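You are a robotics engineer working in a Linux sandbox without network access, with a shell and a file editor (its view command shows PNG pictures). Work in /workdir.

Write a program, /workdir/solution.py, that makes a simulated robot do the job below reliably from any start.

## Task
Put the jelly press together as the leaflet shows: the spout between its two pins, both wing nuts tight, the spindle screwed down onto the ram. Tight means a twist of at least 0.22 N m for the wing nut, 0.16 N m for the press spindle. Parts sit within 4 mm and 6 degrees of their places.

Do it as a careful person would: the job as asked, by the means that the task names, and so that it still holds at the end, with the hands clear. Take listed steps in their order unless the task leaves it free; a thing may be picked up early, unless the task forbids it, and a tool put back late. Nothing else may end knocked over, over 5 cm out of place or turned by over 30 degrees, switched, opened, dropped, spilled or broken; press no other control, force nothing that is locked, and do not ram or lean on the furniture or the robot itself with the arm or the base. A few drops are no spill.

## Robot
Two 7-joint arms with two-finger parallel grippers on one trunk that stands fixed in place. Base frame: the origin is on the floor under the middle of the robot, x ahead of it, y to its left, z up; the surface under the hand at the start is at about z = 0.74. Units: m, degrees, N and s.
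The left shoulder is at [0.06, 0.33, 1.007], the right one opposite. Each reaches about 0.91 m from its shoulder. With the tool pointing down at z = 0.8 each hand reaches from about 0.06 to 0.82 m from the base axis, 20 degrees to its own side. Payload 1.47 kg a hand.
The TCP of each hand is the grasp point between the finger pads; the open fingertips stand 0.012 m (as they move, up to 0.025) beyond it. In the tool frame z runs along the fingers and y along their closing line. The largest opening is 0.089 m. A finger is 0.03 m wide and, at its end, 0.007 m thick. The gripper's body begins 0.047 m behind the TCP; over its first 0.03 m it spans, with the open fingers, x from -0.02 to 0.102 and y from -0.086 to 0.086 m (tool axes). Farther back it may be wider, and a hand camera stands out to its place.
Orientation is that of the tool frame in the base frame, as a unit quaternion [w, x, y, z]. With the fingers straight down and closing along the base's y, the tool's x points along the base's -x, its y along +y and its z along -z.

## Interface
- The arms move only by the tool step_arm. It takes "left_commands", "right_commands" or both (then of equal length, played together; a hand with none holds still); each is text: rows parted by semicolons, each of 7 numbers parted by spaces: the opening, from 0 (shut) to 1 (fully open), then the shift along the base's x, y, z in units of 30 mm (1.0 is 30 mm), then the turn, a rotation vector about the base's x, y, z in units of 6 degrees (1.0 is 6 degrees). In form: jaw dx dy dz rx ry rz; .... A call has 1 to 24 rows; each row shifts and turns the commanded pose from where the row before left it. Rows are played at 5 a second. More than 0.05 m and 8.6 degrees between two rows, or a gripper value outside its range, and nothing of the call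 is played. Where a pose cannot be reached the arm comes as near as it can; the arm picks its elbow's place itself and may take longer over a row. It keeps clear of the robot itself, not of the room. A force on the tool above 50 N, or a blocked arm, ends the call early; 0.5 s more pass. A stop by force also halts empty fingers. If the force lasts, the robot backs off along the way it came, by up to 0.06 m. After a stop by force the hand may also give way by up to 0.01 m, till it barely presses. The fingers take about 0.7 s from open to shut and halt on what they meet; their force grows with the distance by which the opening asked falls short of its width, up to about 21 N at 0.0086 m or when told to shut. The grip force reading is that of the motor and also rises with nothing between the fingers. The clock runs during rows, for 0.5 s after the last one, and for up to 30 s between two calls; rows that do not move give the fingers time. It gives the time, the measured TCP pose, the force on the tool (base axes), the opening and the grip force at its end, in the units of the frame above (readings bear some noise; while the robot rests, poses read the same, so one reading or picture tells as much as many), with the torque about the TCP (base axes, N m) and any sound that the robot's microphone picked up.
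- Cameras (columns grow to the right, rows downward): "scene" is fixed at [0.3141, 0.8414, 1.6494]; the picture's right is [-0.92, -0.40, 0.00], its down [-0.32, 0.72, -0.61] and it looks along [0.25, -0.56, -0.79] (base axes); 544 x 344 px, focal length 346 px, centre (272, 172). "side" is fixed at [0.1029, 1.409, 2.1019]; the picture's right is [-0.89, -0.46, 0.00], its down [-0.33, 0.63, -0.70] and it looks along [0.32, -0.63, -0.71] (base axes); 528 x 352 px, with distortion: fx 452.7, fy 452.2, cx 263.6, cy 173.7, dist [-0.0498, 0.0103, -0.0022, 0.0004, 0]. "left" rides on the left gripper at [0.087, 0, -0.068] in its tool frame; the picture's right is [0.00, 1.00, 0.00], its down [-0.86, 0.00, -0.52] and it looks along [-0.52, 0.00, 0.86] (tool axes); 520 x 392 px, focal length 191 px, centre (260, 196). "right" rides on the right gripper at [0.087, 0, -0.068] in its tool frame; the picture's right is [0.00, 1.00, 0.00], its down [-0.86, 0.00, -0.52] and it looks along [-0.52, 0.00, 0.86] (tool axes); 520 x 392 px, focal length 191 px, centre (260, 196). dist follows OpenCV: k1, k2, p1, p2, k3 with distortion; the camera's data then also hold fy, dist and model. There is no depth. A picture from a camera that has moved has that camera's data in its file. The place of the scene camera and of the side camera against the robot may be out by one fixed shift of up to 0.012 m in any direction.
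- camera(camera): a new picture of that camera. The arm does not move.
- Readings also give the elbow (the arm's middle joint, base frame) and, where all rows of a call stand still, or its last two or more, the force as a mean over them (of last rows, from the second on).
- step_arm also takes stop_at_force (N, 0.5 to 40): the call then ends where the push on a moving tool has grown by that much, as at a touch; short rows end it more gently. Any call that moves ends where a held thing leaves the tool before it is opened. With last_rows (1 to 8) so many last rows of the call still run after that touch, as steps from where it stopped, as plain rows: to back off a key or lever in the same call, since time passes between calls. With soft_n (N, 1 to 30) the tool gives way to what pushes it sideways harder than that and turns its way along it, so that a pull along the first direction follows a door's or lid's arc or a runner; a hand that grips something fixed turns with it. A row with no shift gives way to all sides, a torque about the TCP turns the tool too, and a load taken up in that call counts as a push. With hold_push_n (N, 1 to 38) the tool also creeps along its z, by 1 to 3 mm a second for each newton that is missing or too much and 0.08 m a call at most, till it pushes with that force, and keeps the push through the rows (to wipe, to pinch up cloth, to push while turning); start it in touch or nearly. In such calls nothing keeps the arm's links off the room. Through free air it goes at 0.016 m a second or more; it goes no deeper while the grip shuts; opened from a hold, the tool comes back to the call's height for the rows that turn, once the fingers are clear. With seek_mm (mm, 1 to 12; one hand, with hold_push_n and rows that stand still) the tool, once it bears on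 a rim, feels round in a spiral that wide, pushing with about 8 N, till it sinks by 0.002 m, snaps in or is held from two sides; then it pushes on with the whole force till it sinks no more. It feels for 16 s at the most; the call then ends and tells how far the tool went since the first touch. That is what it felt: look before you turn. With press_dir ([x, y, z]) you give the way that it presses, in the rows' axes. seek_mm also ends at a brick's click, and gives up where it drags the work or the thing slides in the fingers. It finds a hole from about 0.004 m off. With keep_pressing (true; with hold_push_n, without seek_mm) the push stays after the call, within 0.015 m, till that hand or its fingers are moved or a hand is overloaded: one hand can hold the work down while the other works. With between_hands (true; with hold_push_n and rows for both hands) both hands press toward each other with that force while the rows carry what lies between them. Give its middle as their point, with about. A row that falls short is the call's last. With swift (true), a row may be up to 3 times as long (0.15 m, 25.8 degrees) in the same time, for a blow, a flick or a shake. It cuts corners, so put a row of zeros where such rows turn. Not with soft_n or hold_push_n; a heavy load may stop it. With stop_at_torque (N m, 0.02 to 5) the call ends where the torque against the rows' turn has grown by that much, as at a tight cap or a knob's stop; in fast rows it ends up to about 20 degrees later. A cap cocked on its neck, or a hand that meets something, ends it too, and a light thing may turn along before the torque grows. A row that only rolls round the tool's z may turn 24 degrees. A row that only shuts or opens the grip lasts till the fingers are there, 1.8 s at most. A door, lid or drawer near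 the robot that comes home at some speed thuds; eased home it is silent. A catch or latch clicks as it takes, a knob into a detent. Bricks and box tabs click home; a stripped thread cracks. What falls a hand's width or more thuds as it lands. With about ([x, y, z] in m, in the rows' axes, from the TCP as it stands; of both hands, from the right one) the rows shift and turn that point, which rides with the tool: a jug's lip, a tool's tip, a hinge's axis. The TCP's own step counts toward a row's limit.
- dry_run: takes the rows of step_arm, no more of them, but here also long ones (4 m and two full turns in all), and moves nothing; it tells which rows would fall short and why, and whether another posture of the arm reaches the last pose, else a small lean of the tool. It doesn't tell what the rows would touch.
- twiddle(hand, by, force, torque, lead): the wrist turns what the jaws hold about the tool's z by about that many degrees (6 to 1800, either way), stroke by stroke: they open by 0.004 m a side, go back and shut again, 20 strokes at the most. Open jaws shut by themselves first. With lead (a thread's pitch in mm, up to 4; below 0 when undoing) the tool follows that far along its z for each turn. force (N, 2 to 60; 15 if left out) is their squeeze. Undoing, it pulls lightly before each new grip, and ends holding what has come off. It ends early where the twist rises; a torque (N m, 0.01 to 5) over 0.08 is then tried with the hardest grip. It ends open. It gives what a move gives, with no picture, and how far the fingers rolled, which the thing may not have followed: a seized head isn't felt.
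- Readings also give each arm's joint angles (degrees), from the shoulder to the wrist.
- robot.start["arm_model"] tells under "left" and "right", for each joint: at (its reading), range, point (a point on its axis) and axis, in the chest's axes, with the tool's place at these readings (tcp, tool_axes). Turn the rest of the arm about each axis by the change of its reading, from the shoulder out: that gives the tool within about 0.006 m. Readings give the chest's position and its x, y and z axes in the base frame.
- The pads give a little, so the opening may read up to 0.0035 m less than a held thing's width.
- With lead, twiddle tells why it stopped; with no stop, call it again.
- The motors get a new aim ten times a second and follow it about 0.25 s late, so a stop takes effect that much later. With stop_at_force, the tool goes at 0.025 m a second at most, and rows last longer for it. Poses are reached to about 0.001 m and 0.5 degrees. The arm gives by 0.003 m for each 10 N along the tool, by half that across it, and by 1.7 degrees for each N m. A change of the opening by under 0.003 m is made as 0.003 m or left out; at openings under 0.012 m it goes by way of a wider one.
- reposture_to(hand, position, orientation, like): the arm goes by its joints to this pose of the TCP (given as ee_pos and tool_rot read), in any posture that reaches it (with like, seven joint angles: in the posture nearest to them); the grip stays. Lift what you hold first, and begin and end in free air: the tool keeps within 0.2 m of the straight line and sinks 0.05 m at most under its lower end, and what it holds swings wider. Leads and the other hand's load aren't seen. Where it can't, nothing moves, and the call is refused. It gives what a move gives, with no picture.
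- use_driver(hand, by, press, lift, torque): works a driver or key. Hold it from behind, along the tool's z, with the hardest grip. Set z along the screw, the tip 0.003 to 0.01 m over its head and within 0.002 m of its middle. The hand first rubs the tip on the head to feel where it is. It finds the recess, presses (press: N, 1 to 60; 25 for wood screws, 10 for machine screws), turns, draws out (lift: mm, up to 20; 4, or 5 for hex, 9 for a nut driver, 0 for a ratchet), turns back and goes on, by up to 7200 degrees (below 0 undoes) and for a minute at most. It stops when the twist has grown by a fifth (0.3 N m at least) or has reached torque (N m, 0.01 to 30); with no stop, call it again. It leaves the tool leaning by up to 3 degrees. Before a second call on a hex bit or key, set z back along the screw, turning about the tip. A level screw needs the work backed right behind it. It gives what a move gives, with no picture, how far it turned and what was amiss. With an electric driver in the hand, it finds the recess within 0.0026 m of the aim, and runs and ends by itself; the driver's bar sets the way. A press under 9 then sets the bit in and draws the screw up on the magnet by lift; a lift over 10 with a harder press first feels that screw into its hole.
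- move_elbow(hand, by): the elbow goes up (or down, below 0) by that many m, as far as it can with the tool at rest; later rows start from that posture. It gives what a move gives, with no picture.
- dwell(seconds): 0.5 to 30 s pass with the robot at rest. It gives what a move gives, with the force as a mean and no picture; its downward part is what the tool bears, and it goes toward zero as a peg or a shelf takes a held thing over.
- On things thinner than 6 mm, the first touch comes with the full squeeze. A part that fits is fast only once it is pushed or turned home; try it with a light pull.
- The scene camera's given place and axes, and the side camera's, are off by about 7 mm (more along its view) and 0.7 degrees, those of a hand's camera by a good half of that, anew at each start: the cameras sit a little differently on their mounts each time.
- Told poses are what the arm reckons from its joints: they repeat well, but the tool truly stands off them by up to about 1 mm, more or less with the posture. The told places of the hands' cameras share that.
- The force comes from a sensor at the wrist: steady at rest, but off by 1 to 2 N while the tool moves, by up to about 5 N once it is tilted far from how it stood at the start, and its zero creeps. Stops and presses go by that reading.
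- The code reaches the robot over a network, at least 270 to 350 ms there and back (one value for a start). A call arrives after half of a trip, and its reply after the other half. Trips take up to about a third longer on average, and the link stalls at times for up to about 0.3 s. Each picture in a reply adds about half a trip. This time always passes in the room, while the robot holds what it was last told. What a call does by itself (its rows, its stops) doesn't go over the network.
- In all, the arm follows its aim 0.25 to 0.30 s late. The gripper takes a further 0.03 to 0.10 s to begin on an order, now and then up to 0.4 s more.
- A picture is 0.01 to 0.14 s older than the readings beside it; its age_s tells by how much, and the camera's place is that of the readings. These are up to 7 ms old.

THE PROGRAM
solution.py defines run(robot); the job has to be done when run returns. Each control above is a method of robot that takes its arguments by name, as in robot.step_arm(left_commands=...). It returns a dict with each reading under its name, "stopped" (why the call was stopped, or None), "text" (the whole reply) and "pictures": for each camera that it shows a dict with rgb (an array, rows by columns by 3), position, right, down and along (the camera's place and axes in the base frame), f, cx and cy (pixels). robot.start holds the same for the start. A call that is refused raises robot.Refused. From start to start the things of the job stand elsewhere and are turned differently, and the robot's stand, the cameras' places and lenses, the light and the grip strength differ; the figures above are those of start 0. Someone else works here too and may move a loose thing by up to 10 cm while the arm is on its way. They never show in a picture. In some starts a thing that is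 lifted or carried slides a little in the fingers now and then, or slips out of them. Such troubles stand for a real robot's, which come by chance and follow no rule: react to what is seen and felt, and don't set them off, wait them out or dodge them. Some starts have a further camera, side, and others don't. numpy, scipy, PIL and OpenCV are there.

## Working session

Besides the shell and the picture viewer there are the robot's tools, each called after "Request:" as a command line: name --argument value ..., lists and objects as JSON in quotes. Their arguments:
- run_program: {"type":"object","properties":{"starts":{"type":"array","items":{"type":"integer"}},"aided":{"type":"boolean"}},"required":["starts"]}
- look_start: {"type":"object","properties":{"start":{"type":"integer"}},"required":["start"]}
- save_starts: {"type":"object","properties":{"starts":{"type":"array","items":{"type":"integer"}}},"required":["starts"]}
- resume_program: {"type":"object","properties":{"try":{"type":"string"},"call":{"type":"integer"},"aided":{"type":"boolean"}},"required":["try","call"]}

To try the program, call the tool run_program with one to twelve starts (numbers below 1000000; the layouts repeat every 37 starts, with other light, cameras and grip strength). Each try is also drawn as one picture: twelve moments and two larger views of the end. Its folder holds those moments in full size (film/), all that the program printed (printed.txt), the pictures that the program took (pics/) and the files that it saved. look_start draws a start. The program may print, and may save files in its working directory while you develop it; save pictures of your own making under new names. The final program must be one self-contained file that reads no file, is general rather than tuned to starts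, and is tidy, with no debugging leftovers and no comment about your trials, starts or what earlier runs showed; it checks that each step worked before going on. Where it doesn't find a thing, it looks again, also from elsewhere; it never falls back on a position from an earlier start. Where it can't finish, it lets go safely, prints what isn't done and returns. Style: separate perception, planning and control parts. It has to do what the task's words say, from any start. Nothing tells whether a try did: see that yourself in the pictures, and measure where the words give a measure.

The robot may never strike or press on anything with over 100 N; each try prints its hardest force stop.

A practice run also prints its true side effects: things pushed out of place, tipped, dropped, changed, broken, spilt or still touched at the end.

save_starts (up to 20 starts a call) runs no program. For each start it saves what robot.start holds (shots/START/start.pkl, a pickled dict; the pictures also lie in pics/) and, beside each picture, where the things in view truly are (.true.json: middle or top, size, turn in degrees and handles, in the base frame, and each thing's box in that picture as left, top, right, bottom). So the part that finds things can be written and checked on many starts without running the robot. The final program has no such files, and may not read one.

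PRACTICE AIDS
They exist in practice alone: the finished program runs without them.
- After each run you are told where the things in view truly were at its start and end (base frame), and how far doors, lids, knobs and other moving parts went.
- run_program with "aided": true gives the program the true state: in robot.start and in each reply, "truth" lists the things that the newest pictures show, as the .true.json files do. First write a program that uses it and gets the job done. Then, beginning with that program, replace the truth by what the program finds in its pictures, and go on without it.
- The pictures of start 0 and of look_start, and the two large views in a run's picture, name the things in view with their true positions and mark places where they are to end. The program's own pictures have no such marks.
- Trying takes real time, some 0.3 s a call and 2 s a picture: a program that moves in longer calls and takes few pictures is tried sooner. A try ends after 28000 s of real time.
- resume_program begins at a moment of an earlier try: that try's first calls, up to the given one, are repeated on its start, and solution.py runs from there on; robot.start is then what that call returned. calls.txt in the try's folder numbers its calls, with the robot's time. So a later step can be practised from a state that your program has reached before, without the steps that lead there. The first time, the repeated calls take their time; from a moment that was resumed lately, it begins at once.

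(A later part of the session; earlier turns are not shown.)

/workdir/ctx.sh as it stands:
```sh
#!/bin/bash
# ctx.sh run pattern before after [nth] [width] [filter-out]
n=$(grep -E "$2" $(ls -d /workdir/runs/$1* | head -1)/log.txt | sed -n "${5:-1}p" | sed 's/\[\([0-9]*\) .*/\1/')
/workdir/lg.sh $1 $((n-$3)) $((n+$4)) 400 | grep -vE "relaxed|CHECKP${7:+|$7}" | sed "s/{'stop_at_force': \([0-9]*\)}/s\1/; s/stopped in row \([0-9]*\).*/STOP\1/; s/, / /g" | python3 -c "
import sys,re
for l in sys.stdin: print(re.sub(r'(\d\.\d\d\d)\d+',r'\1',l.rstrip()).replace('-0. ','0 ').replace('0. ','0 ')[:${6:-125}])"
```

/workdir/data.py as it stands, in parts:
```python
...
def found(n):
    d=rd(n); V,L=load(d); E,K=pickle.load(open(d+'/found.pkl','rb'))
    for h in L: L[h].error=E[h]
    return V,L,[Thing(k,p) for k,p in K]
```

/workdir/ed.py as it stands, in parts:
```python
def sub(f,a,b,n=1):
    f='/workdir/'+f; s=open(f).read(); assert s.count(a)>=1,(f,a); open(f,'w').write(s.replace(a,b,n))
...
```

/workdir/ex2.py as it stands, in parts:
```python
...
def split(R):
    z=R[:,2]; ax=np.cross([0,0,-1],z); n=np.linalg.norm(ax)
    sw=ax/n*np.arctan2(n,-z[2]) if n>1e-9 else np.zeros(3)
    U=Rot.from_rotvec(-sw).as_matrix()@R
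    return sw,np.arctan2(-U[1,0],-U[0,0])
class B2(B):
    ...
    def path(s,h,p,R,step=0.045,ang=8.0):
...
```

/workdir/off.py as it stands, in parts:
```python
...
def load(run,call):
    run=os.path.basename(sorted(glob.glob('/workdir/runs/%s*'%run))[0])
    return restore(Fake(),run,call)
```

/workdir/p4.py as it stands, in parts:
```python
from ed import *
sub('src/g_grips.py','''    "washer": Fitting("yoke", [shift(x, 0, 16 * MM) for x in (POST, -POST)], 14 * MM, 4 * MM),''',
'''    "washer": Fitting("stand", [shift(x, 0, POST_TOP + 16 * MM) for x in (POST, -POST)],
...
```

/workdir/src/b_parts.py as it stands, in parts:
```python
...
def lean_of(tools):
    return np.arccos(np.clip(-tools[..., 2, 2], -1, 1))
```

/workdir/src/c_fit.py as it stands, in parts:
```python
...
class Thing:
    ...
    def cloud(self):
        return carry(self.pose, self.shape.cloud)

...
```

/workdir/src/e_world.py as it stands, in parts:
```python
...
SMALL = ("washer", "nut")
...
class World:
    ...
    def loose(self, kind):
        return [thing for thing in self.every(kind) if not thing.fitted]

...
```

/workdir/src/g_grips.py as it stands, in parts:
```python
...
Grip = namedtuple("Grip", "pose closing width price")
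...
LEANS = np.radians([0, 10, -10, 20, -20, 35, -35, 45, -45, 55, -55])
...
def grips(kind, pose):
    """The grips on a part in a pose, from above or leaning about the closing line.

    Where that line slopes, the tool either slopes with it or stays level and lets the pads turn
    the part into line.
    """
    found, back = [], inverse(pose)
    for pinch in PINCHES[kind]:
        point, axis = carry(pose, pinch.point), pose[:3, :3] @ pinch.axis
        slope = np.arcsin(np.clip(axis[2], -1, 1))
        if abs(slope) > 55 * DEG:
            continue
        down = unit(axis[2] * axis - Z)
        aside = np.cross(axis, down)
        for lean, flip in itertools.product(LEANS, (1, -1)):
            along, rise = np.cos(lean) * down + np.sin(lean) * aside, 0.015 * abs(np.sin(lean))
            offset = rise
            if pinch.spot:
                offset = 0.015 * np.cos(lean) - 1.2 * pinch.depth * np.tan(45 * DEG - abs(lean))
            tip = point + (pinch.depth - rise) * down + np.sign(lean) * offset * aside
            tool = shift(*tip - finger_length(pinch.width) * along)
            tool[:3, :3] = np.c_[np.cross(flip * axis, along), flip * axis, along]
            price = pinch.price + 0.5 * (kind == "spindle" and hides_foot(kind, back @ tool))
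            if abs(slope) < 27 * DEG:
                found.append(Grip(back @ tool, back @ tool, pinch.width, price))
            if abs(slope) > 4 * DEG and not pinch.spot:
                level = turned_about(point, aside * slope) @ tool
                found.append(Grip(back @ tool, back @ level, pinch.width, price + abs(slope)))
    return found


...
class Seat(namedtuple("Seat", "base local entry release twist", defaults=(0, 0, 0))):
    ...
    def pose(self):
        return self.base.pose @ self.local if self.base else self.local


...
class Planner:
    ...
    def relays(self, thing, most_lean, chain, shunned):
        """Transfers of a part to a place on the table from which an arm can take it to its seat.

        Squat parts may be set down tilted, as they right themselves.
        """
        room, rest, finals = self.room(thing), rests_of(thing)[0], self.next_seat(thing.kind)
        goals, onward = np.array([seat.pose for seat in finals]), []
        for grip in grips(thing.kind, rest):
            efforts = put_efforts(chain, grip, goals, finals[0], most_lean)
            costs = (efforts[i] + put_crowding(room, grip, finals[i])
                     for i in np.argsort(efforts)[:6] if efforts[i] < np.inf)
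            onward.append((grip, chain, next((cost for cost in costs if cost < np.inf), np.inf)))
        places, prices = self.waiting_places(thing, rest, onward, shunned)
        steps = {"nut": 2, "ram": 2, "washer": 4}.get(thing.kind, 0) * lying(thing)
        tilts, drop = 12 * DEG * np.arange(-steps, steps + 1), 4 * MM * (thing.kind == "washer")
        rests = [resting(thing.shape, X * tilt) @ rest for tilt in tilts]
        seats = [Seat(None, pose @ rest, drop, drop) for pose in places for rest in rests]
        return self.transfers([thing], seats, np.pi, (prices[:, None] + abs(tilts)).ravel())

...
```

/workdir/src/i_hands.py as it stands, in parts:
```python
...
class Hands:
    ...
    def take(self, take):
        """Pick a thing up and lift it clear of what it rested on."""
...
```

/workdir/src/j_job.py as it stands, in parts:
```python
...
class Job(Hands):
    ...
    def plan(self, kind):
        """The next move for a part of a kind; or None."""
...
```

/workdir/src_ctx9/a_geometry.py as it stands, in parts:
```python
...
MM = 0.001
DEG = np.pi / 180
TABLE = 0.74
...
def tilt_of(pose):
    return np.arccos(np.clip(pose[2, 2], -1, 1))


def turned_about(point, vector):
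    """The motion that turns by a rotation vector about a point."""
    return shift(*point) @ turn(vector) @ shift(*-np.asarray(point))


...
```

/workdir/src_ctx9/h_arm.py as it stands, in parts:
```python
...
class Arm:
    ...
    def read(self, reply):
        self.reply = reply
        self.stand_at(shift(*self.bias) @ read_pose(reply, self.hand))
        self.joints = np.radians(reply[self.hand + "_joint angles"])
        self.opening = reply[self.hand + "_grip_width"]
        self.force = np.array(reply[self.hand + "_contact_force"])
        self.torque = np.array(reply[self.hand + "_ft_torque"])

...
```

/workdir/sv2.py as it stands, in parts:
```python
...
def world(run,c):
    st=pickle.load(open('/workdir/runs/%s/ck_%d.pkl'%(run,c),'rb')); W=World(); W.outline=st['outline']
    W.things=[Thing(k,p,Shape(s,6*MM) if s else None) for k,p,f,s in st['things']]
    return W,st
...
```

```bash
cd /workdir && export OMP_NUM_THREADS=1 && cat > /tmp/e.py <<'E'
import sys; sys.path.insert(0,'/workdir')
from ed import *
sub('src/g_grips.py','''            if abs(slope) > 4 * DEG and not pinch.spot:
                level = turned_about(point, aside * slope) @ tool
                found.append(Grip(back @ tool, back @ level, pinch.width, price + abs(slope)))
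''','''            if 4 * DEG < abs(slope) < (20 if pinch.spot else 55) * DEG:
                level = back @ turned_about(point, aside * slope) @ tool
                held = level if pinch.spot else back @ tool
                found.append(Grip(held, level, pinch.width, price + abs(slope)))
''')
sub('src/g_grips.py','''    Where that line slopes, the tool either slopes with it or stays level and lets the pads turn
    the part into line.
''','''    Where that line slopes, the tool either slopes with it or stays level; then the pads turn the
    part into line, unless they meet only a spot of it.
''')
E
python /tmp/e.py; cat > /tmp/b.py <<'E'
exec(open('/workdir/off.py').read())
for c in (703,739,761,801,871,941,973,990,1097,1167):
    cs=sorted(int(f.split('_')[-1][:-4]) for f in glob.glob('/workdir/runs/039_start307/ck_*')); c=min(x for x in cs if x>=c)
    j=load('039_start307',c); j.relax=lambda a: None
    w=j.world.loose('nut')[0]; t0=time.time(); p=j.plan('nut'); s=(c,'tilt %.0f roll %.0f z %.1f'%(tilt_of(w.pose)/DEG,np.arcsin(w.pose[2,0])/DEG,(w.cloud[:,2].min()-TABLE)*1e3))
    if p: take,seat=p; print(*s,take.hand,'w',take.grip.width,round(take.grip.price,2),'lean %.0f %.0f seat tilt %.0f %.0fs'%(lean_of(w.pose@take.grip.closing)/DEG,lean_of(seat.pose@take.grip.pose)/DEG,tilt_of(seat.pose)/DEG,time.time()-t0))
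    else: print(*s,'none')
E
timeout 550 python /tmp/b.py; ./ctx.sh 039_start307 "nut was not gripped" 4 0 1 150 "confirm"; ./ctx.sh 039_start307 "nut was not gripped" 4 0 2 150 "confirm"
```

```text
703 tilt 128 roll -11 z 2.7 right w 0.0446 0.3 lean 14 21 seat tilt 98 9s
739 tilt 116 roll -1 z 0.0 right w 0.0446 0.3 lean 55 37 seat tilt 24 2s
801 tilt 98 roll 9 z 0.0 right w 0.0222 0.34 lean 0 12 seat tilt 98 9s
801 tilt 98 roll 9 z 0.0 right w 0.0222 0.34 lean 0 12 seat tilt 98 8s
871 tilt 100 roll -9 z 0.0 left w 0.0222 0.37 lean 0 12 seat tilt 98 10s
941 tilt 100 roll 10 z 0.0 left w 0.0222 0.38 lean 0 13 seat tilt 98 9s
no route for right nut on [ 0.343 -0.28   0.77 ] 80.256 35.833
982 tilt 99 roll -8 z 0.0 right w 0.0446 0.5 lean 36 40 seat tilt 24 4s
1030 tilt 101 roll 9 z 0.0 left w 0.0446 0.45 lean 55 34 seat tilt 12 4s
1137 tilt 101 roll -8 z 0.0 left w 0.0446 0.44 lean 55 34 seat tilt 12 3s
1167 tilt 101 roll 9 z 0.0 left w 0.0446 0.46 lean 55 35 seat tilt 12 3s
[744] . r 3x[0.3 -0.6 -4.4 0.1 -0.3 0.1] p [367.2 -268.5 791.8] F [-0.5 -0.4 0.8] T [0.0 -0.06 -0.04] w67.0 g0
[745] . r 8x[0 0.3 -28. -0.2 0.1 0 ] s6 p [367.5 -268. 764.1] F [-1.5 -0.8 5.7] T [0.11 -0.21 -0.07] w67.0 g0
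[746] . r 3x[0 0 0 0 0 0.] p [370 -269.9 766.9] F [2.2 -1.7 14.5] T [0.1 -0.17 -0.06] w11.5 g26
[747] . r 3x[0 0 0 0 0 0.] p [370 -270 767.] F [-0.5 0.1 0.8] T [-0.04 -0.06 -0.03] w66.2 g0
[748] . r 6x[0 0 31.8 0 0 0 ] p [367. -268. 795.] F [-0.3 -0.1 0.2] T [0.05 -0.02 -0.02] w66.2 g0
[748] LOST the nut was not gripped well
[978] . r 3x[1. 0.3 -3.9 0 0.2 0.1] p [343.5 -279.9 796.2] F [-0.3 0.0 0.4] T [0.01 0.01 0.01] w67.0 g0
[979] . r 8x[-0.3 -0.2 -26.3 -0.3 -0.5 0.1] s6 p [343.4 -279.7 770.1] F [-0.2 0.1 2.0] T [0.02 0.03 -0.01] w67.0 g1
[980] . r 3x[0 0 0 0 0 0.] p [343.4 -279.7 769.6] F [-0.8 -0.4 0.5] T [0.04 -0.04 -0.01] w0.0 g21
[981] . r 3x[0 0 0 0 0 0.] p [343.5 -280 770 ] F [-0.5 0.0 1.9] T [0.05 0.06 0.0] w67.0 g0
[982] . r 6x[0 0 30.3 0 0 0 ] p [343.8 -280.5 799.8] F [-0.4 -0.5 0.7] T [0.04 0.02 0.01] w67.0 g0
[982] LOST the nut was not gripped well
```

```bash
cd /workdir && export OMP_NUM_THREADS=1 && cat > /tmp/e.py <<'E'
import sys; sys.path.insert(0,'/workdir')
from ed import *
sub('src/g_grips.py','''4 * MM * (thing.kind == "washer")''','''4 * MM * (thing.kind in SMALL)''')
sub('src/g_grips.py','''        for lean, flip in itertools.product(LEANS, (1, -1)):''','''        for lean, flip in itertools.product(LEANS[:-2] if pinch.spot else LEANS, (1, -1)):''')
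E
python /tmp/e.py; timeout 550 python /tmp/b.py; ./ctx.sh 039_start322 "spindle was not gripped" 7 0 1 150; ./sm.sh 039_start322 "TAKE.*spindle|found spindle" 130 | tail -19;
```

```text
703 tilt 128 roll -11 z 2.7 right w 0.0446 0.3 lean 14 21 seat tilt 98 8s
739 tilt 116 roll -1 z 0.0 right w 0.0446 0.3 lean 35 57 seat tilt 24 2s
no route for right nut on [ 0.357 -0.259  0.769] 68.661 35.000
801 tilt 98 roll 9 z 0.0 right w 0.0446 0.46 lean 35 51 seat tilt 12 5s
no route for right nut on [ 0.357 -0.259  0.769] 68.661 35.000
801 tilt 98 roll 9 z 0.0 right w 0.0446 0.46 lean 35 51 seat tilt 12 5s
no route for right nut on [ 0.359 -0.26   0.769] 70.680 35.000
871 tilt 100 roll -9 z 0.0 right w 0.0446 0.46 lean 35 53 seat tilt 12 4s
941 tilt 100 roll 10 z 0.0 left w 0.0446 0.47 lean 20 57 seat tilt 24 3s
no route for right nut on [ 0.347 -0.281  0.769] 77.659 35.000
982 tilt 99 roll -8 z 0.0 right w 0.0446 0.44 lean 35 52 seat tilt 12 4s
1030 tilt 101 roll 9 z 0.0 left w 0.0446 0.45 lean 35 54 seat tilt 12 4s
1137 tilt 101 roll -8 z 0.0 right w 0.0446 0.44 lean 35 54 seat tilt 12 3s
1167 tilt 101 roll 9 z 0.0 right w 0.0446 0.46 lean 35 55 seat tilt 12 3s
[766] confirm spindle 0.500 [-0.365 -0.217 0 ] 0.500 [-0.459 -0.295 0 ] [0 0 -0.268]
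[767] . r 16x[66.3 15.6 -255.1 0 -0.2 -0.2] p [742.4 -172.5 825.7] F [0.5 -0.5 -0.4] T [0.09 0.1 0.04] w69.5 g0
[768] confirm spindle 0.530 [-0.167 0.493 0 ] 0.550 [-0.41 0.789 0 ] [0 0 0.196]
[769] . r 3x[-0.3 0.9 -4.6 -0.3 0.1 0.2] p [742.8 -171.4 821. ] F [0.5 -0.5 -0.1] T [0.08 0.08 0.03] w69.5 g0
[770] . r 10x[-0.7 -0.2 -36.9 0 0 -0.2] s6 p [742. -171.6 784.2] F [0.3 -0.3 -0.2] T [0.06 0.06 0.03] w69.5 g0
[771] . r 3x[0 0 0 0 0 0.] p [742.1 -171.5 785. ] F [0.4 -0.4 -0.3] T [0.08 0.08 0.04] w54.7 g28
[772] . r 3x[0 0 0 0 0 0.] p [742.1 -171.5 785. ] F [0.4 -0.4 -0.2] T [0.07 0.08 0.03] w69.9 g0
[773] . r 8x[0 0 40.9 0 0 0 ] p [741.8 -171.6 825.1] F [0.2 -0.6 -0.5] T [0.11 0.04 0.02] w69.9 g0
[773] LOST the spindle was not gripped well
== 039_start322 974 2360.1 s step_arm
[44] found spindle [((0.53), ([0.73, -0.14, 0.75]), 74), ((0.06), ([0.65, -0.15, 0.78]), 0)]
[764] TAKE right spindle [0.73 -0.14 0.75] tilt 74 lean 20 width 0.04 opening 0.07
[781] found spindle [((0.54), ([0.73 , -0.14, 0.75]), 73)]
[781] TAKE right spindle [0.73 -0.14 0.75] tilt 73 lean 20 width 0.04 opening 0.07
[797] found spindle [((0.53), ([0.73 , -0.14, 0.75]), 73)]
[797] TAKE right spindle [0.73 -0.14 0.75] tilt 73 lean 20 width 0.04 opening 0.07
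[813] found spindle [((0.54), ([0.73 , -0.14, 0.75]), 73)]
[813] TAKE right spindle [0.73 -0.14 0.75] tilt 73 lean 20 width 0.04 opening 0.07
[829] found spindle [((0.55), ([0.73 , -0.14, 0.75]), 73)]
[829] TAKE right spindle [0.73 -0.14 0.75] tilt 73 lean 20 width 0.04 opening 0.07
[845] found spindle [((0.54), ([0.72, -0.14, 0.75]), 73)]
[845] TAKE right spindle [0.72 -0.14 0.75] tilt 73 lean 20 width 0.04 opening 0.07
[861] found spindle [((0.54), ([0.72, -0.14, 0.75]), 73)]
[861] TAKE right spindle [0.72 -0.14 0.75] tilt 73 lean 20 width 0.04 opening 0.07
[877] found spindle [((0.55), ([0.72, -0.14, 0.75]), 73)]
[877] TAKE right spindle [0.72 -0.14 0.75] tilt 73 lean 20 width 0.04 opening 0.07
[893] found spindle [((0.53), ([0.72, -0.14, 0.75]), 73)]
[893] TAKE right spindle [0.72 -0.14 0.75] tilt 73 lean 20 width 0.05 opening 0.07
```

```bash
cd /workdir; wc -l src/*.py; cat build.sh; cat devtail.py; ls
```

```text
   232 src/a_geometry.py
   165 src/b_parts.py
   353 src/c_fit.py
    74 src/d_map.py
   338 src/e_search.py
   184 src/e_world.py
   193 src/f_route.py
   333 src/g_grips.py
    65 src/g_views.py
   123 src/h_arm.py
   304 src/i_hands.py
   185 src/j_job.py
  2549 total
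#!/bin/bash
# build.sh [run call] ; EXP=file adds an experiment
cd /workdir; cat src/*.py devtail.py > solution.py
if [ -n "$1" ]; then echo "RESUME=('$1',$2)" >> solution.py; else echo "RESUME=None" >> solution.py; fi
[ -n "$EXP" ] && cat $EXP >> solution.py
python -m pyflakes solution.py 2>/dev/null | grep -v "redefinition\|imported but" | head; python -m py_compile solution.py


import os, pickle, time
np.set_printoptions(precision=3, suppress=True, linewidth=200)
_log = open("log.txt", "w"); _calls = [0]; _t0 = time.process_time()
def note(*a):
    _log.write("[%d %.0fs] " % (_calls[0], time.process_time() - _t0) + " ".join("%.3f" % x if isinstance(x, float) else str(x) for x in a).replace("np.float64", "").replace("array", "") + "\n"); _log.flush()

class Spy:
    def __init__(self, robot, start=None): self._r = robot; self.start = start or robot.start; self.Refused = robot.Refused
    def __getattr__(self, n):
        f = getattr(self._r, n)
        def g(**k):
            flush(); _calls[0] += 1
            try: r = f(**k)
            except Exception as e:
                note("   !", n, repr(e)[:300]); _calls[0] -= 1; raise
            if n != "camera":
                h = k.get("hand") or ("left" if "left_commands" in k else "right")
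                o = {a: b for a, b in k.items() if "commands" not in a and a != "hand"}
                rows = np.array([x.split() for x in k.get(h + "_commands", "0 0 0 0 0 0 0").split(";")], float)
                extra = [l for l in r["text"].split("\n") if "sound" in l.lower() or n != "step_arm" and ":" not in l]
                note("   .", h[0], n if n != "step_arm" else "%dx%s" % (len(rows), (rows.sum(0)[1:] * [30, 30, 30, 6, 6, 6]).round(1)), o or "", "p", (np.array(r[h + "_ee_pos"]) * 1e3).round(1), "F", r[h + "_contact_force"], "T", r[h + "_ft_torque"], "w%.1f g%.0f" % (r[h + "_grip_width"] * 1e3, r[h + "_grasp_force"]), r["stopped"] or "", extra or "")
                self.last = {a: b for a, b in r.items() if a != "pictures"}; self.last_call = _calls[0]
            if n == "camera": self.truth = r.get("truth")
            return r
        return g

def checkpoint(job, label):
    spy = job.arms["left"].robot
    st = dict(start={**{k: v for k, v in spy.start.items() if k != "pictures"}, **spy.last}, outline=job.world.outline, parked=set(job.parked),
              things=[(t.kind, t.pose, t.fitted, t.shape.solids if t.kind == "clutter" else None) for t in job.world.things],
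              arms={h: (a.lens.error, a.jaw) for h, a in job.arms.items()}, bias={h: a.bias for h, a in job.arms.items()},
              held={h: (job.world.things.index(a.held), a.load.pose) for h, a in job.arms.items() if a.held})
    pickle.dump(st, open("ck_%d.pkl" % _calls[0], "wb")); note("CHECKPOINT", label)

def restore(robot, run, call):
    st = pickle.load(open("/workdir/runs/%s/ck_%d.pkl" % (run, call), "rb")); _calls[0] = call
    spy = Spy(robot, st["start"]); spy.last = st["start"]
    job = Job(spy); job.world.outline = st["outline"]; job.parked = st["parked"]
    for k, p, f, s in st["things"]:
        t = Thing(k, p, Shape(s, 6 * MM) if s else None); t.fitted = f; job.world.things.append(t)
    for h, (e, j) in st["arms"].items(): job.arms[h].lens.error, job.arms[h].jaw = e, j
    for h, b in st.get("bias", {}).items(): job.arms[h].bias = b; job.arms[h].read(st["start"])
    for h, (i, p) in st.get("held", {}).items(): a = job.arms[h]; a.held = job.world.things[i]; a.load = Load(a.held.shape, p)
    return job

_look = Arm.look
_pending = []
def flush():
    for n, d, w in _pending:
        d["after"] = [(t.kind, t.pose) for t in w.things if t.kind != "clutter"]; pickle.dump(d, open("v_%d.pkl" % n, "wb"))
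    _pending.clear()
def look(self):
    v = _look(self); w = self.dev_world
    tr = getattr(self.robot, "truth", None)
    if tr and self.held:
        t = self.held; tr = tr["things"] if isinstance(tr, dict) else tr
        c = [x for x in tr if t.kind in x["name"].split()[-1]]
        if c:
            x = min(c, key=lambda x: norm(np.array(x["centre"]) - t.middle))
            note("      truth-belief(tool axes)", t.kind, ((np.array(x["centre"]) - t.middle) @ self.tool[:3, :3] / MM).round(1), "tilt", x["tilt"], round(tilt_of(t.pose) / DEG, 1))
    _pending.append((_calls[0], dict(hand=self.hand, opening=self.opening, lens=self.lens.error, told=v.told, focal=v.focal, centre=v.centre, png=cv2.imencode('.png', (v.rgb[..., ::-1] * 255).round().astype(np.uint8))[1],
                     things=[(t.kind, t.pose) for t in w.things if t.kind != "clutter"]), w))
    return v
Arm.look = look
_init = Job.__init__
def init(self, robot):
    _init(self, robot)
    for a in self.arms.values(): a.dev_world = self.world
Job.__init__ = init
def resumed(job):
    job.begin = lambda start: None
    print("undone:", job.work(None))
_run = run
def run(robot):
    try:
        import warnings; warnings.simplefilter("ignore")
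        if "experiment" in globals(): return experiment(robot)
        if RESUME: return resumed(restore(robot, *RESUME))
        _run(Spy(robot))
    finally: flush()
__pycache__
a.log
b.log
build.sh
ctx.sh
d1.pkl
d1.py
d2.pkl
d2.py
d3.py
d4.pkl
d4.py
d5.pkl
d5.py
d6.py
d7.py
d8.pkl
d8.py
data.py
dev.py
devtail.py
dims.py
dims2.py
e1.py
e2.py
e3.py
e4.py
e5.py
ed.py
ex.py
ex2.py
geo.py
kin.py
lg.sh
mont.py
nutnew0.pkl
nutnew1.pkl
nutref0.pkl
nutref1.pkl
off.py
p1.py
p2.py
p3.py
p4.py
pf.py
pics
pm.py
q.py
q1.py
q2.py
q3.py
q4.py
q5.py
runs
shots
show.py
sm.sh
sol_a.py
solution.py
src
src_ctx2
src_ctx4
src_ctx5
src_ctx6
src_ctx8
src_ctx9
start0
sv.sh
sv2.py
t1.py
t10.py
t11.py
t12.py
t13.py
t14.py
t15.py
t16.py
t17.py
t18.py
t19.py
t2.py
t20.py
t21.py
t22.py
t23.py
t24.py
t25.py
t26.pkl
t26.py
t27.py
t28.py
t29.py
t3.pkl
t3.py
t30.py
t31.py
t32.py
t4.pkl
t4.py
t5.py
t6.py
t7.pkl
t7.py
t8.py
t9.py
truth.py
v
why.py
```

```bash
cd /workdir; cat src/a_geometry.py src/b_parts.py
```

```text
"""Assemble the jelly press in the order of its leaflet.

The file has five parts: geometry (poses and part models), perception (finding the parts in
pictures), planning (reach, clearance, choice of grips), control (arm motions and touches) and
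the job itself. Lengths are in metres and angles in radians unless a name says otherwise.
"""
import contextlib
import copy
import heapq
import itertools
from collections import namedtuple
from functools import cached_property, lru_cache

import cv2
import numpy as np
from scipy import ndimage, sparse
from scipy.linalg import block_diag
from scipy.spatial import ConvexHull, cKDTree

# =============================================================================================
# Geometry
# =============================================================================================

MM = 0.001
DEG = np.pi / 180
TABLE = 0.74
X, Y, Z = np.eye(3)
HANDS = ("left", "right")


def norm(v):
    return np.linalg.norm(v, axis=-1)


def unit(v):
    v = np.asarray(v, float)
    return v / np.maximum(norm(v), 1e-12)[..., None]


def wrap(angle, period=2 * np.pi):
    return (angle + period / 2) % period - period / 2


def heading(angle):
    return np.array([np.cos(angle), np.sin(angle), 0.0])


def azimuth(v):
    return np.arctan2(v[1], v[0])


def turn(vector):
    """The pose that turns by a rotation vector."""
    pose = np.eye(4)
    pose[:3, :3] = cv2.Rodrigues(np.asarray(vector, float))[0]
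    return pose


def turn_vector(pose):
    r = pose[:3, :3]
    axis = np.array([r[2, 1] - r[1, 2], r[0, 2] - r[2, 0], r[1, 0] - r[0, 1]]) / 2
    sine, cosine = norm(axis), (np.trace(r) - 1) / 2
    if sine < 1e-3 and cosine < 0:
        return cv2.Rodrigues(np.ascontiguousarray(r))[0].ravel()
    return axis * (np.arctan2(sine, cosine) / sine if sine > 1e-9 else 1.0)


def shift(x=0.0, y=0.0, z=0.0):
    pose = np.eye(4)
    pose[:3, 3] = x, y, z
    return pose


def place(x, y, z, yaw=0.0):
    return shift(x, y, z) @ turn(Z * yaw)


def inverse(pose):
    out = np.eye(4)
    out[:3, :3] = pose[:3, :3].T
    out[:3, 3] = -pose[:3, :3].T @ pose[:3, 3]
    return out


def carry(pose, points):
    return np.asarray(points) @ pose[:3, :3].T + pose[:3, 3]


def origin(pose):
    return pose[:3, 3]


def yaw_of(pose):
    return azimuth(pose[:3, 0])


def tilt_of(pose):
    return np.arccos(np.clip(pose[2, 2], -1, 1))


def turned_about(point, vector):
    """The motion that turns by a rotation vector about a point."""
    return shift(*point) @ turn(vector) @ shift(*-np.asarray(point))


def apart(first, second):
    """The distance and the angle between two poses."""
    return norm(origin(first) - origin(second)), norm(turn_vector(inverse(first) @ second))


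def raised(pose, height):
    return shift(z=height) @ pose


def polygon(apothem, sides, first_side=0.0):
    angles = first_side + (np.arange(sides) - 0.5) * 2 * np.pi / sides
    return apothem / np.cos(np.pi / sides) * np.c_[np.cos(angles), np.sin(angles)]


def circle(radius, count=16):
    return radius * np.array([heading(2 * np.pi * k / count) for k in range(count)])


def prism(outline, low, high):
    """Corners of an upright prism; this and the next three helpers take millimetres."""
    return MM * np.array([(x, y, z) for z in (low, high) for x, y in outline], float)


def box(xs, ys, zs):
    return MM * np.array(list(itertools.product(xs, ys, zs)), float)


def lathe(*profile, sides=24, at=(0, 0)):
    """Corners of a round body given as (radius, height) pairs."""
    rim = polygon(2 / (1 + 1 / np.cos(np.pi / sides)), sides)
    return MM * np.array([(*(r * p + at), z) for r, z in profile for p in rim])


def wall(inner, outer, low, high):
    """The convex pieces of a wall between two closed outlines."""
    return [prism([inner[i - 1], inner[i], outer[i], outer[i - 1]], low, high)
            for i in range(len(inner))]


def repeated(solids, count):
    return [carry(turn(Z * 2 * np.pi * i / count), s) for i in range(count) for s in solids]


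Edges = namedtuple("Edges", "points along first second sharp")
Faces = namedtuple("Faces", "points normals")


class Shape:
    """A rigid body made of convex solids, with points sampled on its edges and faces."""

    def __init__(self, solids, spacing=4 * MM):
        self.solids, self.spacing = solids, spacing
        self.corners = np.vstack(solids)
        self.low, self.high = self.corners.min(0), self.corners.max(0)
        self.middle = (self.low + self.high) / 2
        self.radius = norm(self.corners - self.middle).max()
        self.hulls = [ConvexHull(s) for s in solids]
        planes = [np.unique(h.equations.round(6), axis=0) for h in self.hulls]
        self.planes = np.vstack(planes)
        self.first_plane = np.cumsum([0] + [len(p) for p in planes[:-1]])

    @cached_property
    def edges(self):
        rows = []
        for hull in self.hulls:
            for i, neighbours in enumerate(hull.neighbors):
                for j in neighbours[neighbours > i]:
                    first, second = hull.equations[[i, j], :3]
                    if first @ second > 0.9995:
                        continue
                    a, b = hull.points[np.intersect1d(hull.simplices[i], hull.simplices[j])]
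                    count = max(1, round(norm(b - a) / self.spacing))
                    rows += [(a + (b - a) * (k + 0.5) / count, unit(b - a), first, second)
                             for k in range(count)]
        points, along, first, second = np.array(rows).transpose(1, 0, 2)
        around = [np.cos(a) * unit(first + second) + np.sin(a) * unit(first - second)
                  for a in np.linspace(0.1, 6.4, 12, endpoint=False)]
        buried = sum(self.distance(points + 0.3 * MM * way) < 0 for way in around)
        own = sum((np.sum(way * first, 1) < 0) & (np.sum(way * second, 1) < 0) for way in around)
        real = (buried <= own) | (buried < 5) | ((buried > 7) & (buried < 11))
        sharp = np.sum(first * second, 1) < 0.78
        return Edges(*(column[real] for column in (points, along, first, second, sharp)))

    @cached_property
    def faces(self):
        corners = np.vstack([h.points[h.simplices] for h in self.hulls])
        normals = np.vstack([h.equations[:, :3] for h in self.hulls])
        area = norm(np.cross(corners[:, 1] - corners[:, 0], corners[:, 2] - corners[:, 0])) / 2
        count = int(area.sum() / (1.25 * self.spacing) ** 2) + 1
        face = np.searchsorted(np.cumsum(area), (np.arange(count) + 0.5) * area.sum() / count)
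        chance = np.random.default_rng(0)
        points = np.einsum("ni,nij->nj", chance.dirichlet(np.ones(3), count), corners[face])
        outer = chance.permutation(
            np.flatnonzero(self.distance(points + 0.3 * MM * normals[face]) > 0))
        return Faces(points[outer], normals[face][outer])

    @cached_property
    def cloud(self):
        return np.vstack([self.faces.points, self.edges.points, self.corners])

    def distance(self, points):
        """A lower bound of each point's distance from the body; negative inside it."""
        heights = points @ self.planes[:, :3].T + self.planes[:, 3]
        return np.maximum.reduceat(heights, self.first_plane, axis=1).min(1)

    def gap(self, points, enough):
        """The least distance of any of the points, or enough if all are farther."""
        near = points[np.all((points > self.low - enough) & (points < self.high + enough), 1)]
        return min(enough, self.distance(near).min()) if len(near) else enough

    def entry(self, starts, ends, grow=-0.3 * MM):
        """The share of each way, from start to end, after which it enters the body; else 1."""
        planes = self.planes.astype(np.float32)
        start = (starts @ planes[:, :3].T + planes[:, 3] - grow).astype(np.float32)
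        rate = (ends - starts).astype(np.float32) @ planes[:, :3].T
        crossing = -start / np.where(np.abs(rate) < 1e-9, 1e-9, rate)
        enter = np.maximum.reduceat(np.where(rate <= -1e-9, crossing, 0), self.first_plane, axis=1)
        leave = np.minimum.reduceat(np.where(rate > -1e-9, crossing, 1), self.first_plane, axis=1)
        return np.where(np.maximum(enter, 0) < np.minimum(leave, 1), enter, 1).min(1).clip(0)

    def outline(self, eye):
        """Indices of the edge points that show as lines from the eye."""
        edges = self.edges
        sight = eye - edges.points
        first, second = (np.sum(n * sight, 1) > 0 for n in (edges.first, edges.second))
        index = np.flatnonzero((first != second) | (first & edges.sharp))
        return index[self.entry(eye, edges.points[index]) == 1]


# Part models. Each has its origin in the middle of its foot, and z up as it is assembled.

POST = 112 * MM           # from the stand's middle to each post, along its x
PLATE = 32 * MM           # height of the stand's plate
POST_TOP = 160 * MM       # height of the shoulders that bear the yoke
STUD_TOP = 190 * MM
SOCKET = 56 * MM          # from the ring's middle to each socket's middle
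NINTH = 40 * DEG
PINS = [(side * x, y) for x, y in ((24.2, -95.4), (62.5, 74)) for side in (1, -1)]    # in mm


def bored(inner, outer, low, high, at=(0, 0), sides=12):
    return wall(polygon(inner, sides) + at, polygon(outer, sides) + at, low, high)


def stand_solids():
    ear = [(x, y * side) for x, y in ((90, 24), (122, 24), (132, 20), (136, 10))
           for side in (1, -1)]
    half = [prism(ear, 20, 32), lathe((7.5, 32), (7.5, 160), at=(112, 0), sides=16),
            lathe((4, 160), (4, 185), (3, 190), at=(112, 0), sides=12)]
    pins = [lathe((3, 32), (3, 38.5), (1.2, 43), at=at, sides=10) for at in PINS]
    return [lathe((104, 20), (104, 32), sides=40)] + pins + repeated(half, 2)


def pan_solids():
    def arc(radius):
        gap = np.arcsin(15.7 / radius)
        return radius * np.array([heading(a)[:2] for a in np.linspace(gap, 2 * np.pi - gap, 35)])

    spout = [np.vstack([box((86.6, 92), ys, (4, 19.6)), box((122,), ys, (4, 8))])
             for ys in ((15.7, 18.8), (-15.7, -18.8))]
    floor = [prism(arc(92.1), 0, 4), box((80, 122), (-18.8, 18.8), (0, 4))]
    boss = np.vstack([prism(polygon(43.3, 9), 4, 9), prism(polygon(40.3, 9), 12, 12)])
    return wall(arc(88), arc(92.1), 4, 19.4)[1:] + spout + floor + [boss]


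def ring_solids():
    slope = np.tan(NINTH / 2)

    def band(inner, outer, height):
        return prism([(r, r * slope * side) for r in (inner, outer) for side in (1, -1)], 0, height)

    webs = [prism([(r, side * y) for r in (49.8, 62.2) for y in (15.75, r * slope)], 4, 18)
            for side in (1, -1)]
    return repeated([band(44, 49.8, 18), band(49.8, 62.2, 4), band(62.2, 68, 18)] + webs, 9)


def stave_solids():
    return [box((-15.3, 15.3), (-5.9, 5.9), (0, 77.3)),
            np.vstack([box((-13.5, 13.5), (-3, 3), (77.3, 93)),
                       box((-11.8, 11.8), (-1.3, 1.3), (95.4,))])]


def yoke_solids():
    def edge(*xs):
        return [(x, np.interp(x, (20, 128), (17.4, 10.7))) for x in xs]

    def across(*xs):
        return prism([(x, y * side) for x, y in edge(*xs) for side in (1, -1)], 0, 16)

    half = [across(8, 20, 106), across(118, 127.5), box((-8, 8), (8, 17.4), (0, 16))]
    half += [prism([(x, y * side) for x, w in edge(106, 118) for y in (6, w)], 0, 16)
             for side in (1, -1)]
    return repeated(half + bored(4.9, 8.6, 0, 16, (112, 0)), 2) + bored(6, 13.3, 0, 22, sides=16)


def nut_solids():
    rings = ((3.7, 0), (3.7, 12.2), (9, 0), (7.2, 12.2))
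    hub = [MM * np.array([(*polygon(r, 12)[j], z) for r, z in rings for j in (i - 1, i)])
           for i in range(12)]
    wing = [(r, y, z) for r, z in ((6.4, 2.2), (20.6, 9.2), (22.5, 20.8), (14.2, 22.2), (6, 11))
            for y in (-1.7, 1.7)]
    return hub + repeated([MM * np.array(wing)], 2)


def spindle_solids():
    lobe = [(0, 0), (18.3, -10.6), (25.9, -3.1), (25.9, 3.1), (18.3, 10.6)]
    return [lathe((5.8, 0), (5.8, 60), sides=12)] + repeated([prism(lobe, 60, 74.6)], 6)


def rack_solids():
    xs = (-70, -57, -43, -7, 7, 43, 57, 70)
    ys = (-75, -62.6, -29.4, -16.6, 16.6, 29.4, 62.6, 75)
    bars = [box(xs[i:i + 2], (-75, 75), (0, 22)) for i in (0, 2, 4, 6)]
    webs = [box(xs[i:i + 2], ys[j:j + 2], (0, 22)) for i in (1, 3, 5) for j in (0, 2, 4, 6)]
    return bars + webs + [box((-69, 69), (-74, 74), (0, 8))]


def board_solids():
    block = [box((70, 88.5), (-25, 25), (8, 35)), box((101.5, 120), (-25, 25), (8, 35)),
             box((88.5, 101.5), (6.5, 25), (8, 35)), box((88.5, 101.5), (-25, -6.5), (8, 35)),
             box((88.5, 101.5), (-6.5, 6.5), (8, 11))]
    return block + [box((-125, 125), (-35.8, 35.8), (0, 8)), box((-4.7, 59.7), (-3.7, 3.7), (8, 16))]


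SHAPES = {
    "stand": Shape(stand_solids()),
    "pan": Shape(pan_solids()),
    "ring": Shape(ring_solids(), 3 * MM),
    "stave": Shape(stave_solids(), 2.5 * MM),
    "hoop": Shape(wall(polygon(60, 9), polygon(64.3, 9), 0, 15.8), 3 * MM),
    "ram": Shape([lathe((47.5, 0), (47.5, 15.2), sides=32), lathe((15.6, 15.2), (15.6, 95.8))]),
    "yoke": Shape(yoke_solids(), 3 * MM),
    "washer": Shape(bored(4, 10.9, 0, 3.6, sides=16), 1.5 * MM),
    "nut": Shape(nut_solids(), 1.5 * MM),
    "spindle": Shape(spindle_solids(), 2.5 * MM),
    "rack": Shape(rack_solids()),
    "board": Shape(board_solids()),
}

# The gripper, in the tool frame.

WIDEST = 0.089
DOWN = np.diag([-1.0, 1.0, -1.0, 1.0])


def finger_length(opening):
    """How far the fingertips stand beyond the TCP."""
    return np.sqrt(0.055 ** 2 - (opening / 2 - 0.009) ** 2) - 0.0299


@lru_cache(maxsize=None)
def gripper_shape(millimetres):
    pad, tip = millimetres / 2, finger_length(millimetres * MM) / MM
    finger = [box((-15, 15), (pad, pad + 7), (tip - 8, tip)),
              box((-15, 15), (pad, pad + 12.5), (tip - 46, tip - 7)),
              MM * np.array([(x, pad + y, tip - z) for x in (-14, 14) for y, z in
                             ((4, 40), (13, 40), (26, 52), (42, 60), (42, 70), (4, 66))]),
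              MM * np.array([(x, y, z) for x in (-14, 14) for y, z in
                             ((pad + 3, tip - 46), (12, -76), (50, -85), (pad + 42, tip - 68))])]
    body = [np.vstack([box((-22, 27), (-52, 52), (-46,)), box((-26, 32), (-54, 54), (-66,))]),
            np.vstack([box((-26, 32), (-54, 54), (-66,)), box((-38, 38), (-54, 54), (-150,))]),
            lathe((41, -250), (41, -150), sides=12), box((-59, -30), (-17, 17), (-124, -79)),
            box((72, 110), (-16, 16), (-101, -63)),
            np.vstack([box((30, 40), (-9, 9), (-135, -105)), box((80,), (-9, 9), (-100, -75))])]
    return Shape(finger + [s * (1, -1, 1) for s in finger] + body)


def gripper(opening):
    return gripper_shape(round(opening / MM))


def open_fingertips():
    """The ends of the open fingers, as closely as they show in a picture."""
    pad, tip = WIDEST / 2 / MM + 0.3, finger_length(WIDEST) / MM
    finger = np.vstack([box((-14.7, 14.7), (pad, pad + thickness), (tip - back,))
                        for back, thickness in ((1.3, 7), (40, 9.2))])
    return Shape([finger, finger * (1, -1, 1)], 2 * MM)


def tool_pose(point, yaw, lean=np.zeros(3)):
    """A tool that points down with its camera facing yaw, then leans by a rotation vector."""
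    return shift(*point) @ turn(lean) @ turn(Z * yaw) @ DOWN


def yaw_and_lean(tool):
    axis = np.cross(-Z, tool[:3, 2])
    lean = unit(axis) * np.arctan2(norm(axis), -tool[2, 2])
    return azimuth(-(turn(-lean) @ tool)[:3, 0]), lean


def lean_of(tools):
    return np.arccos(np.clip(-tools[..., 2, 2], -1, 1))
```

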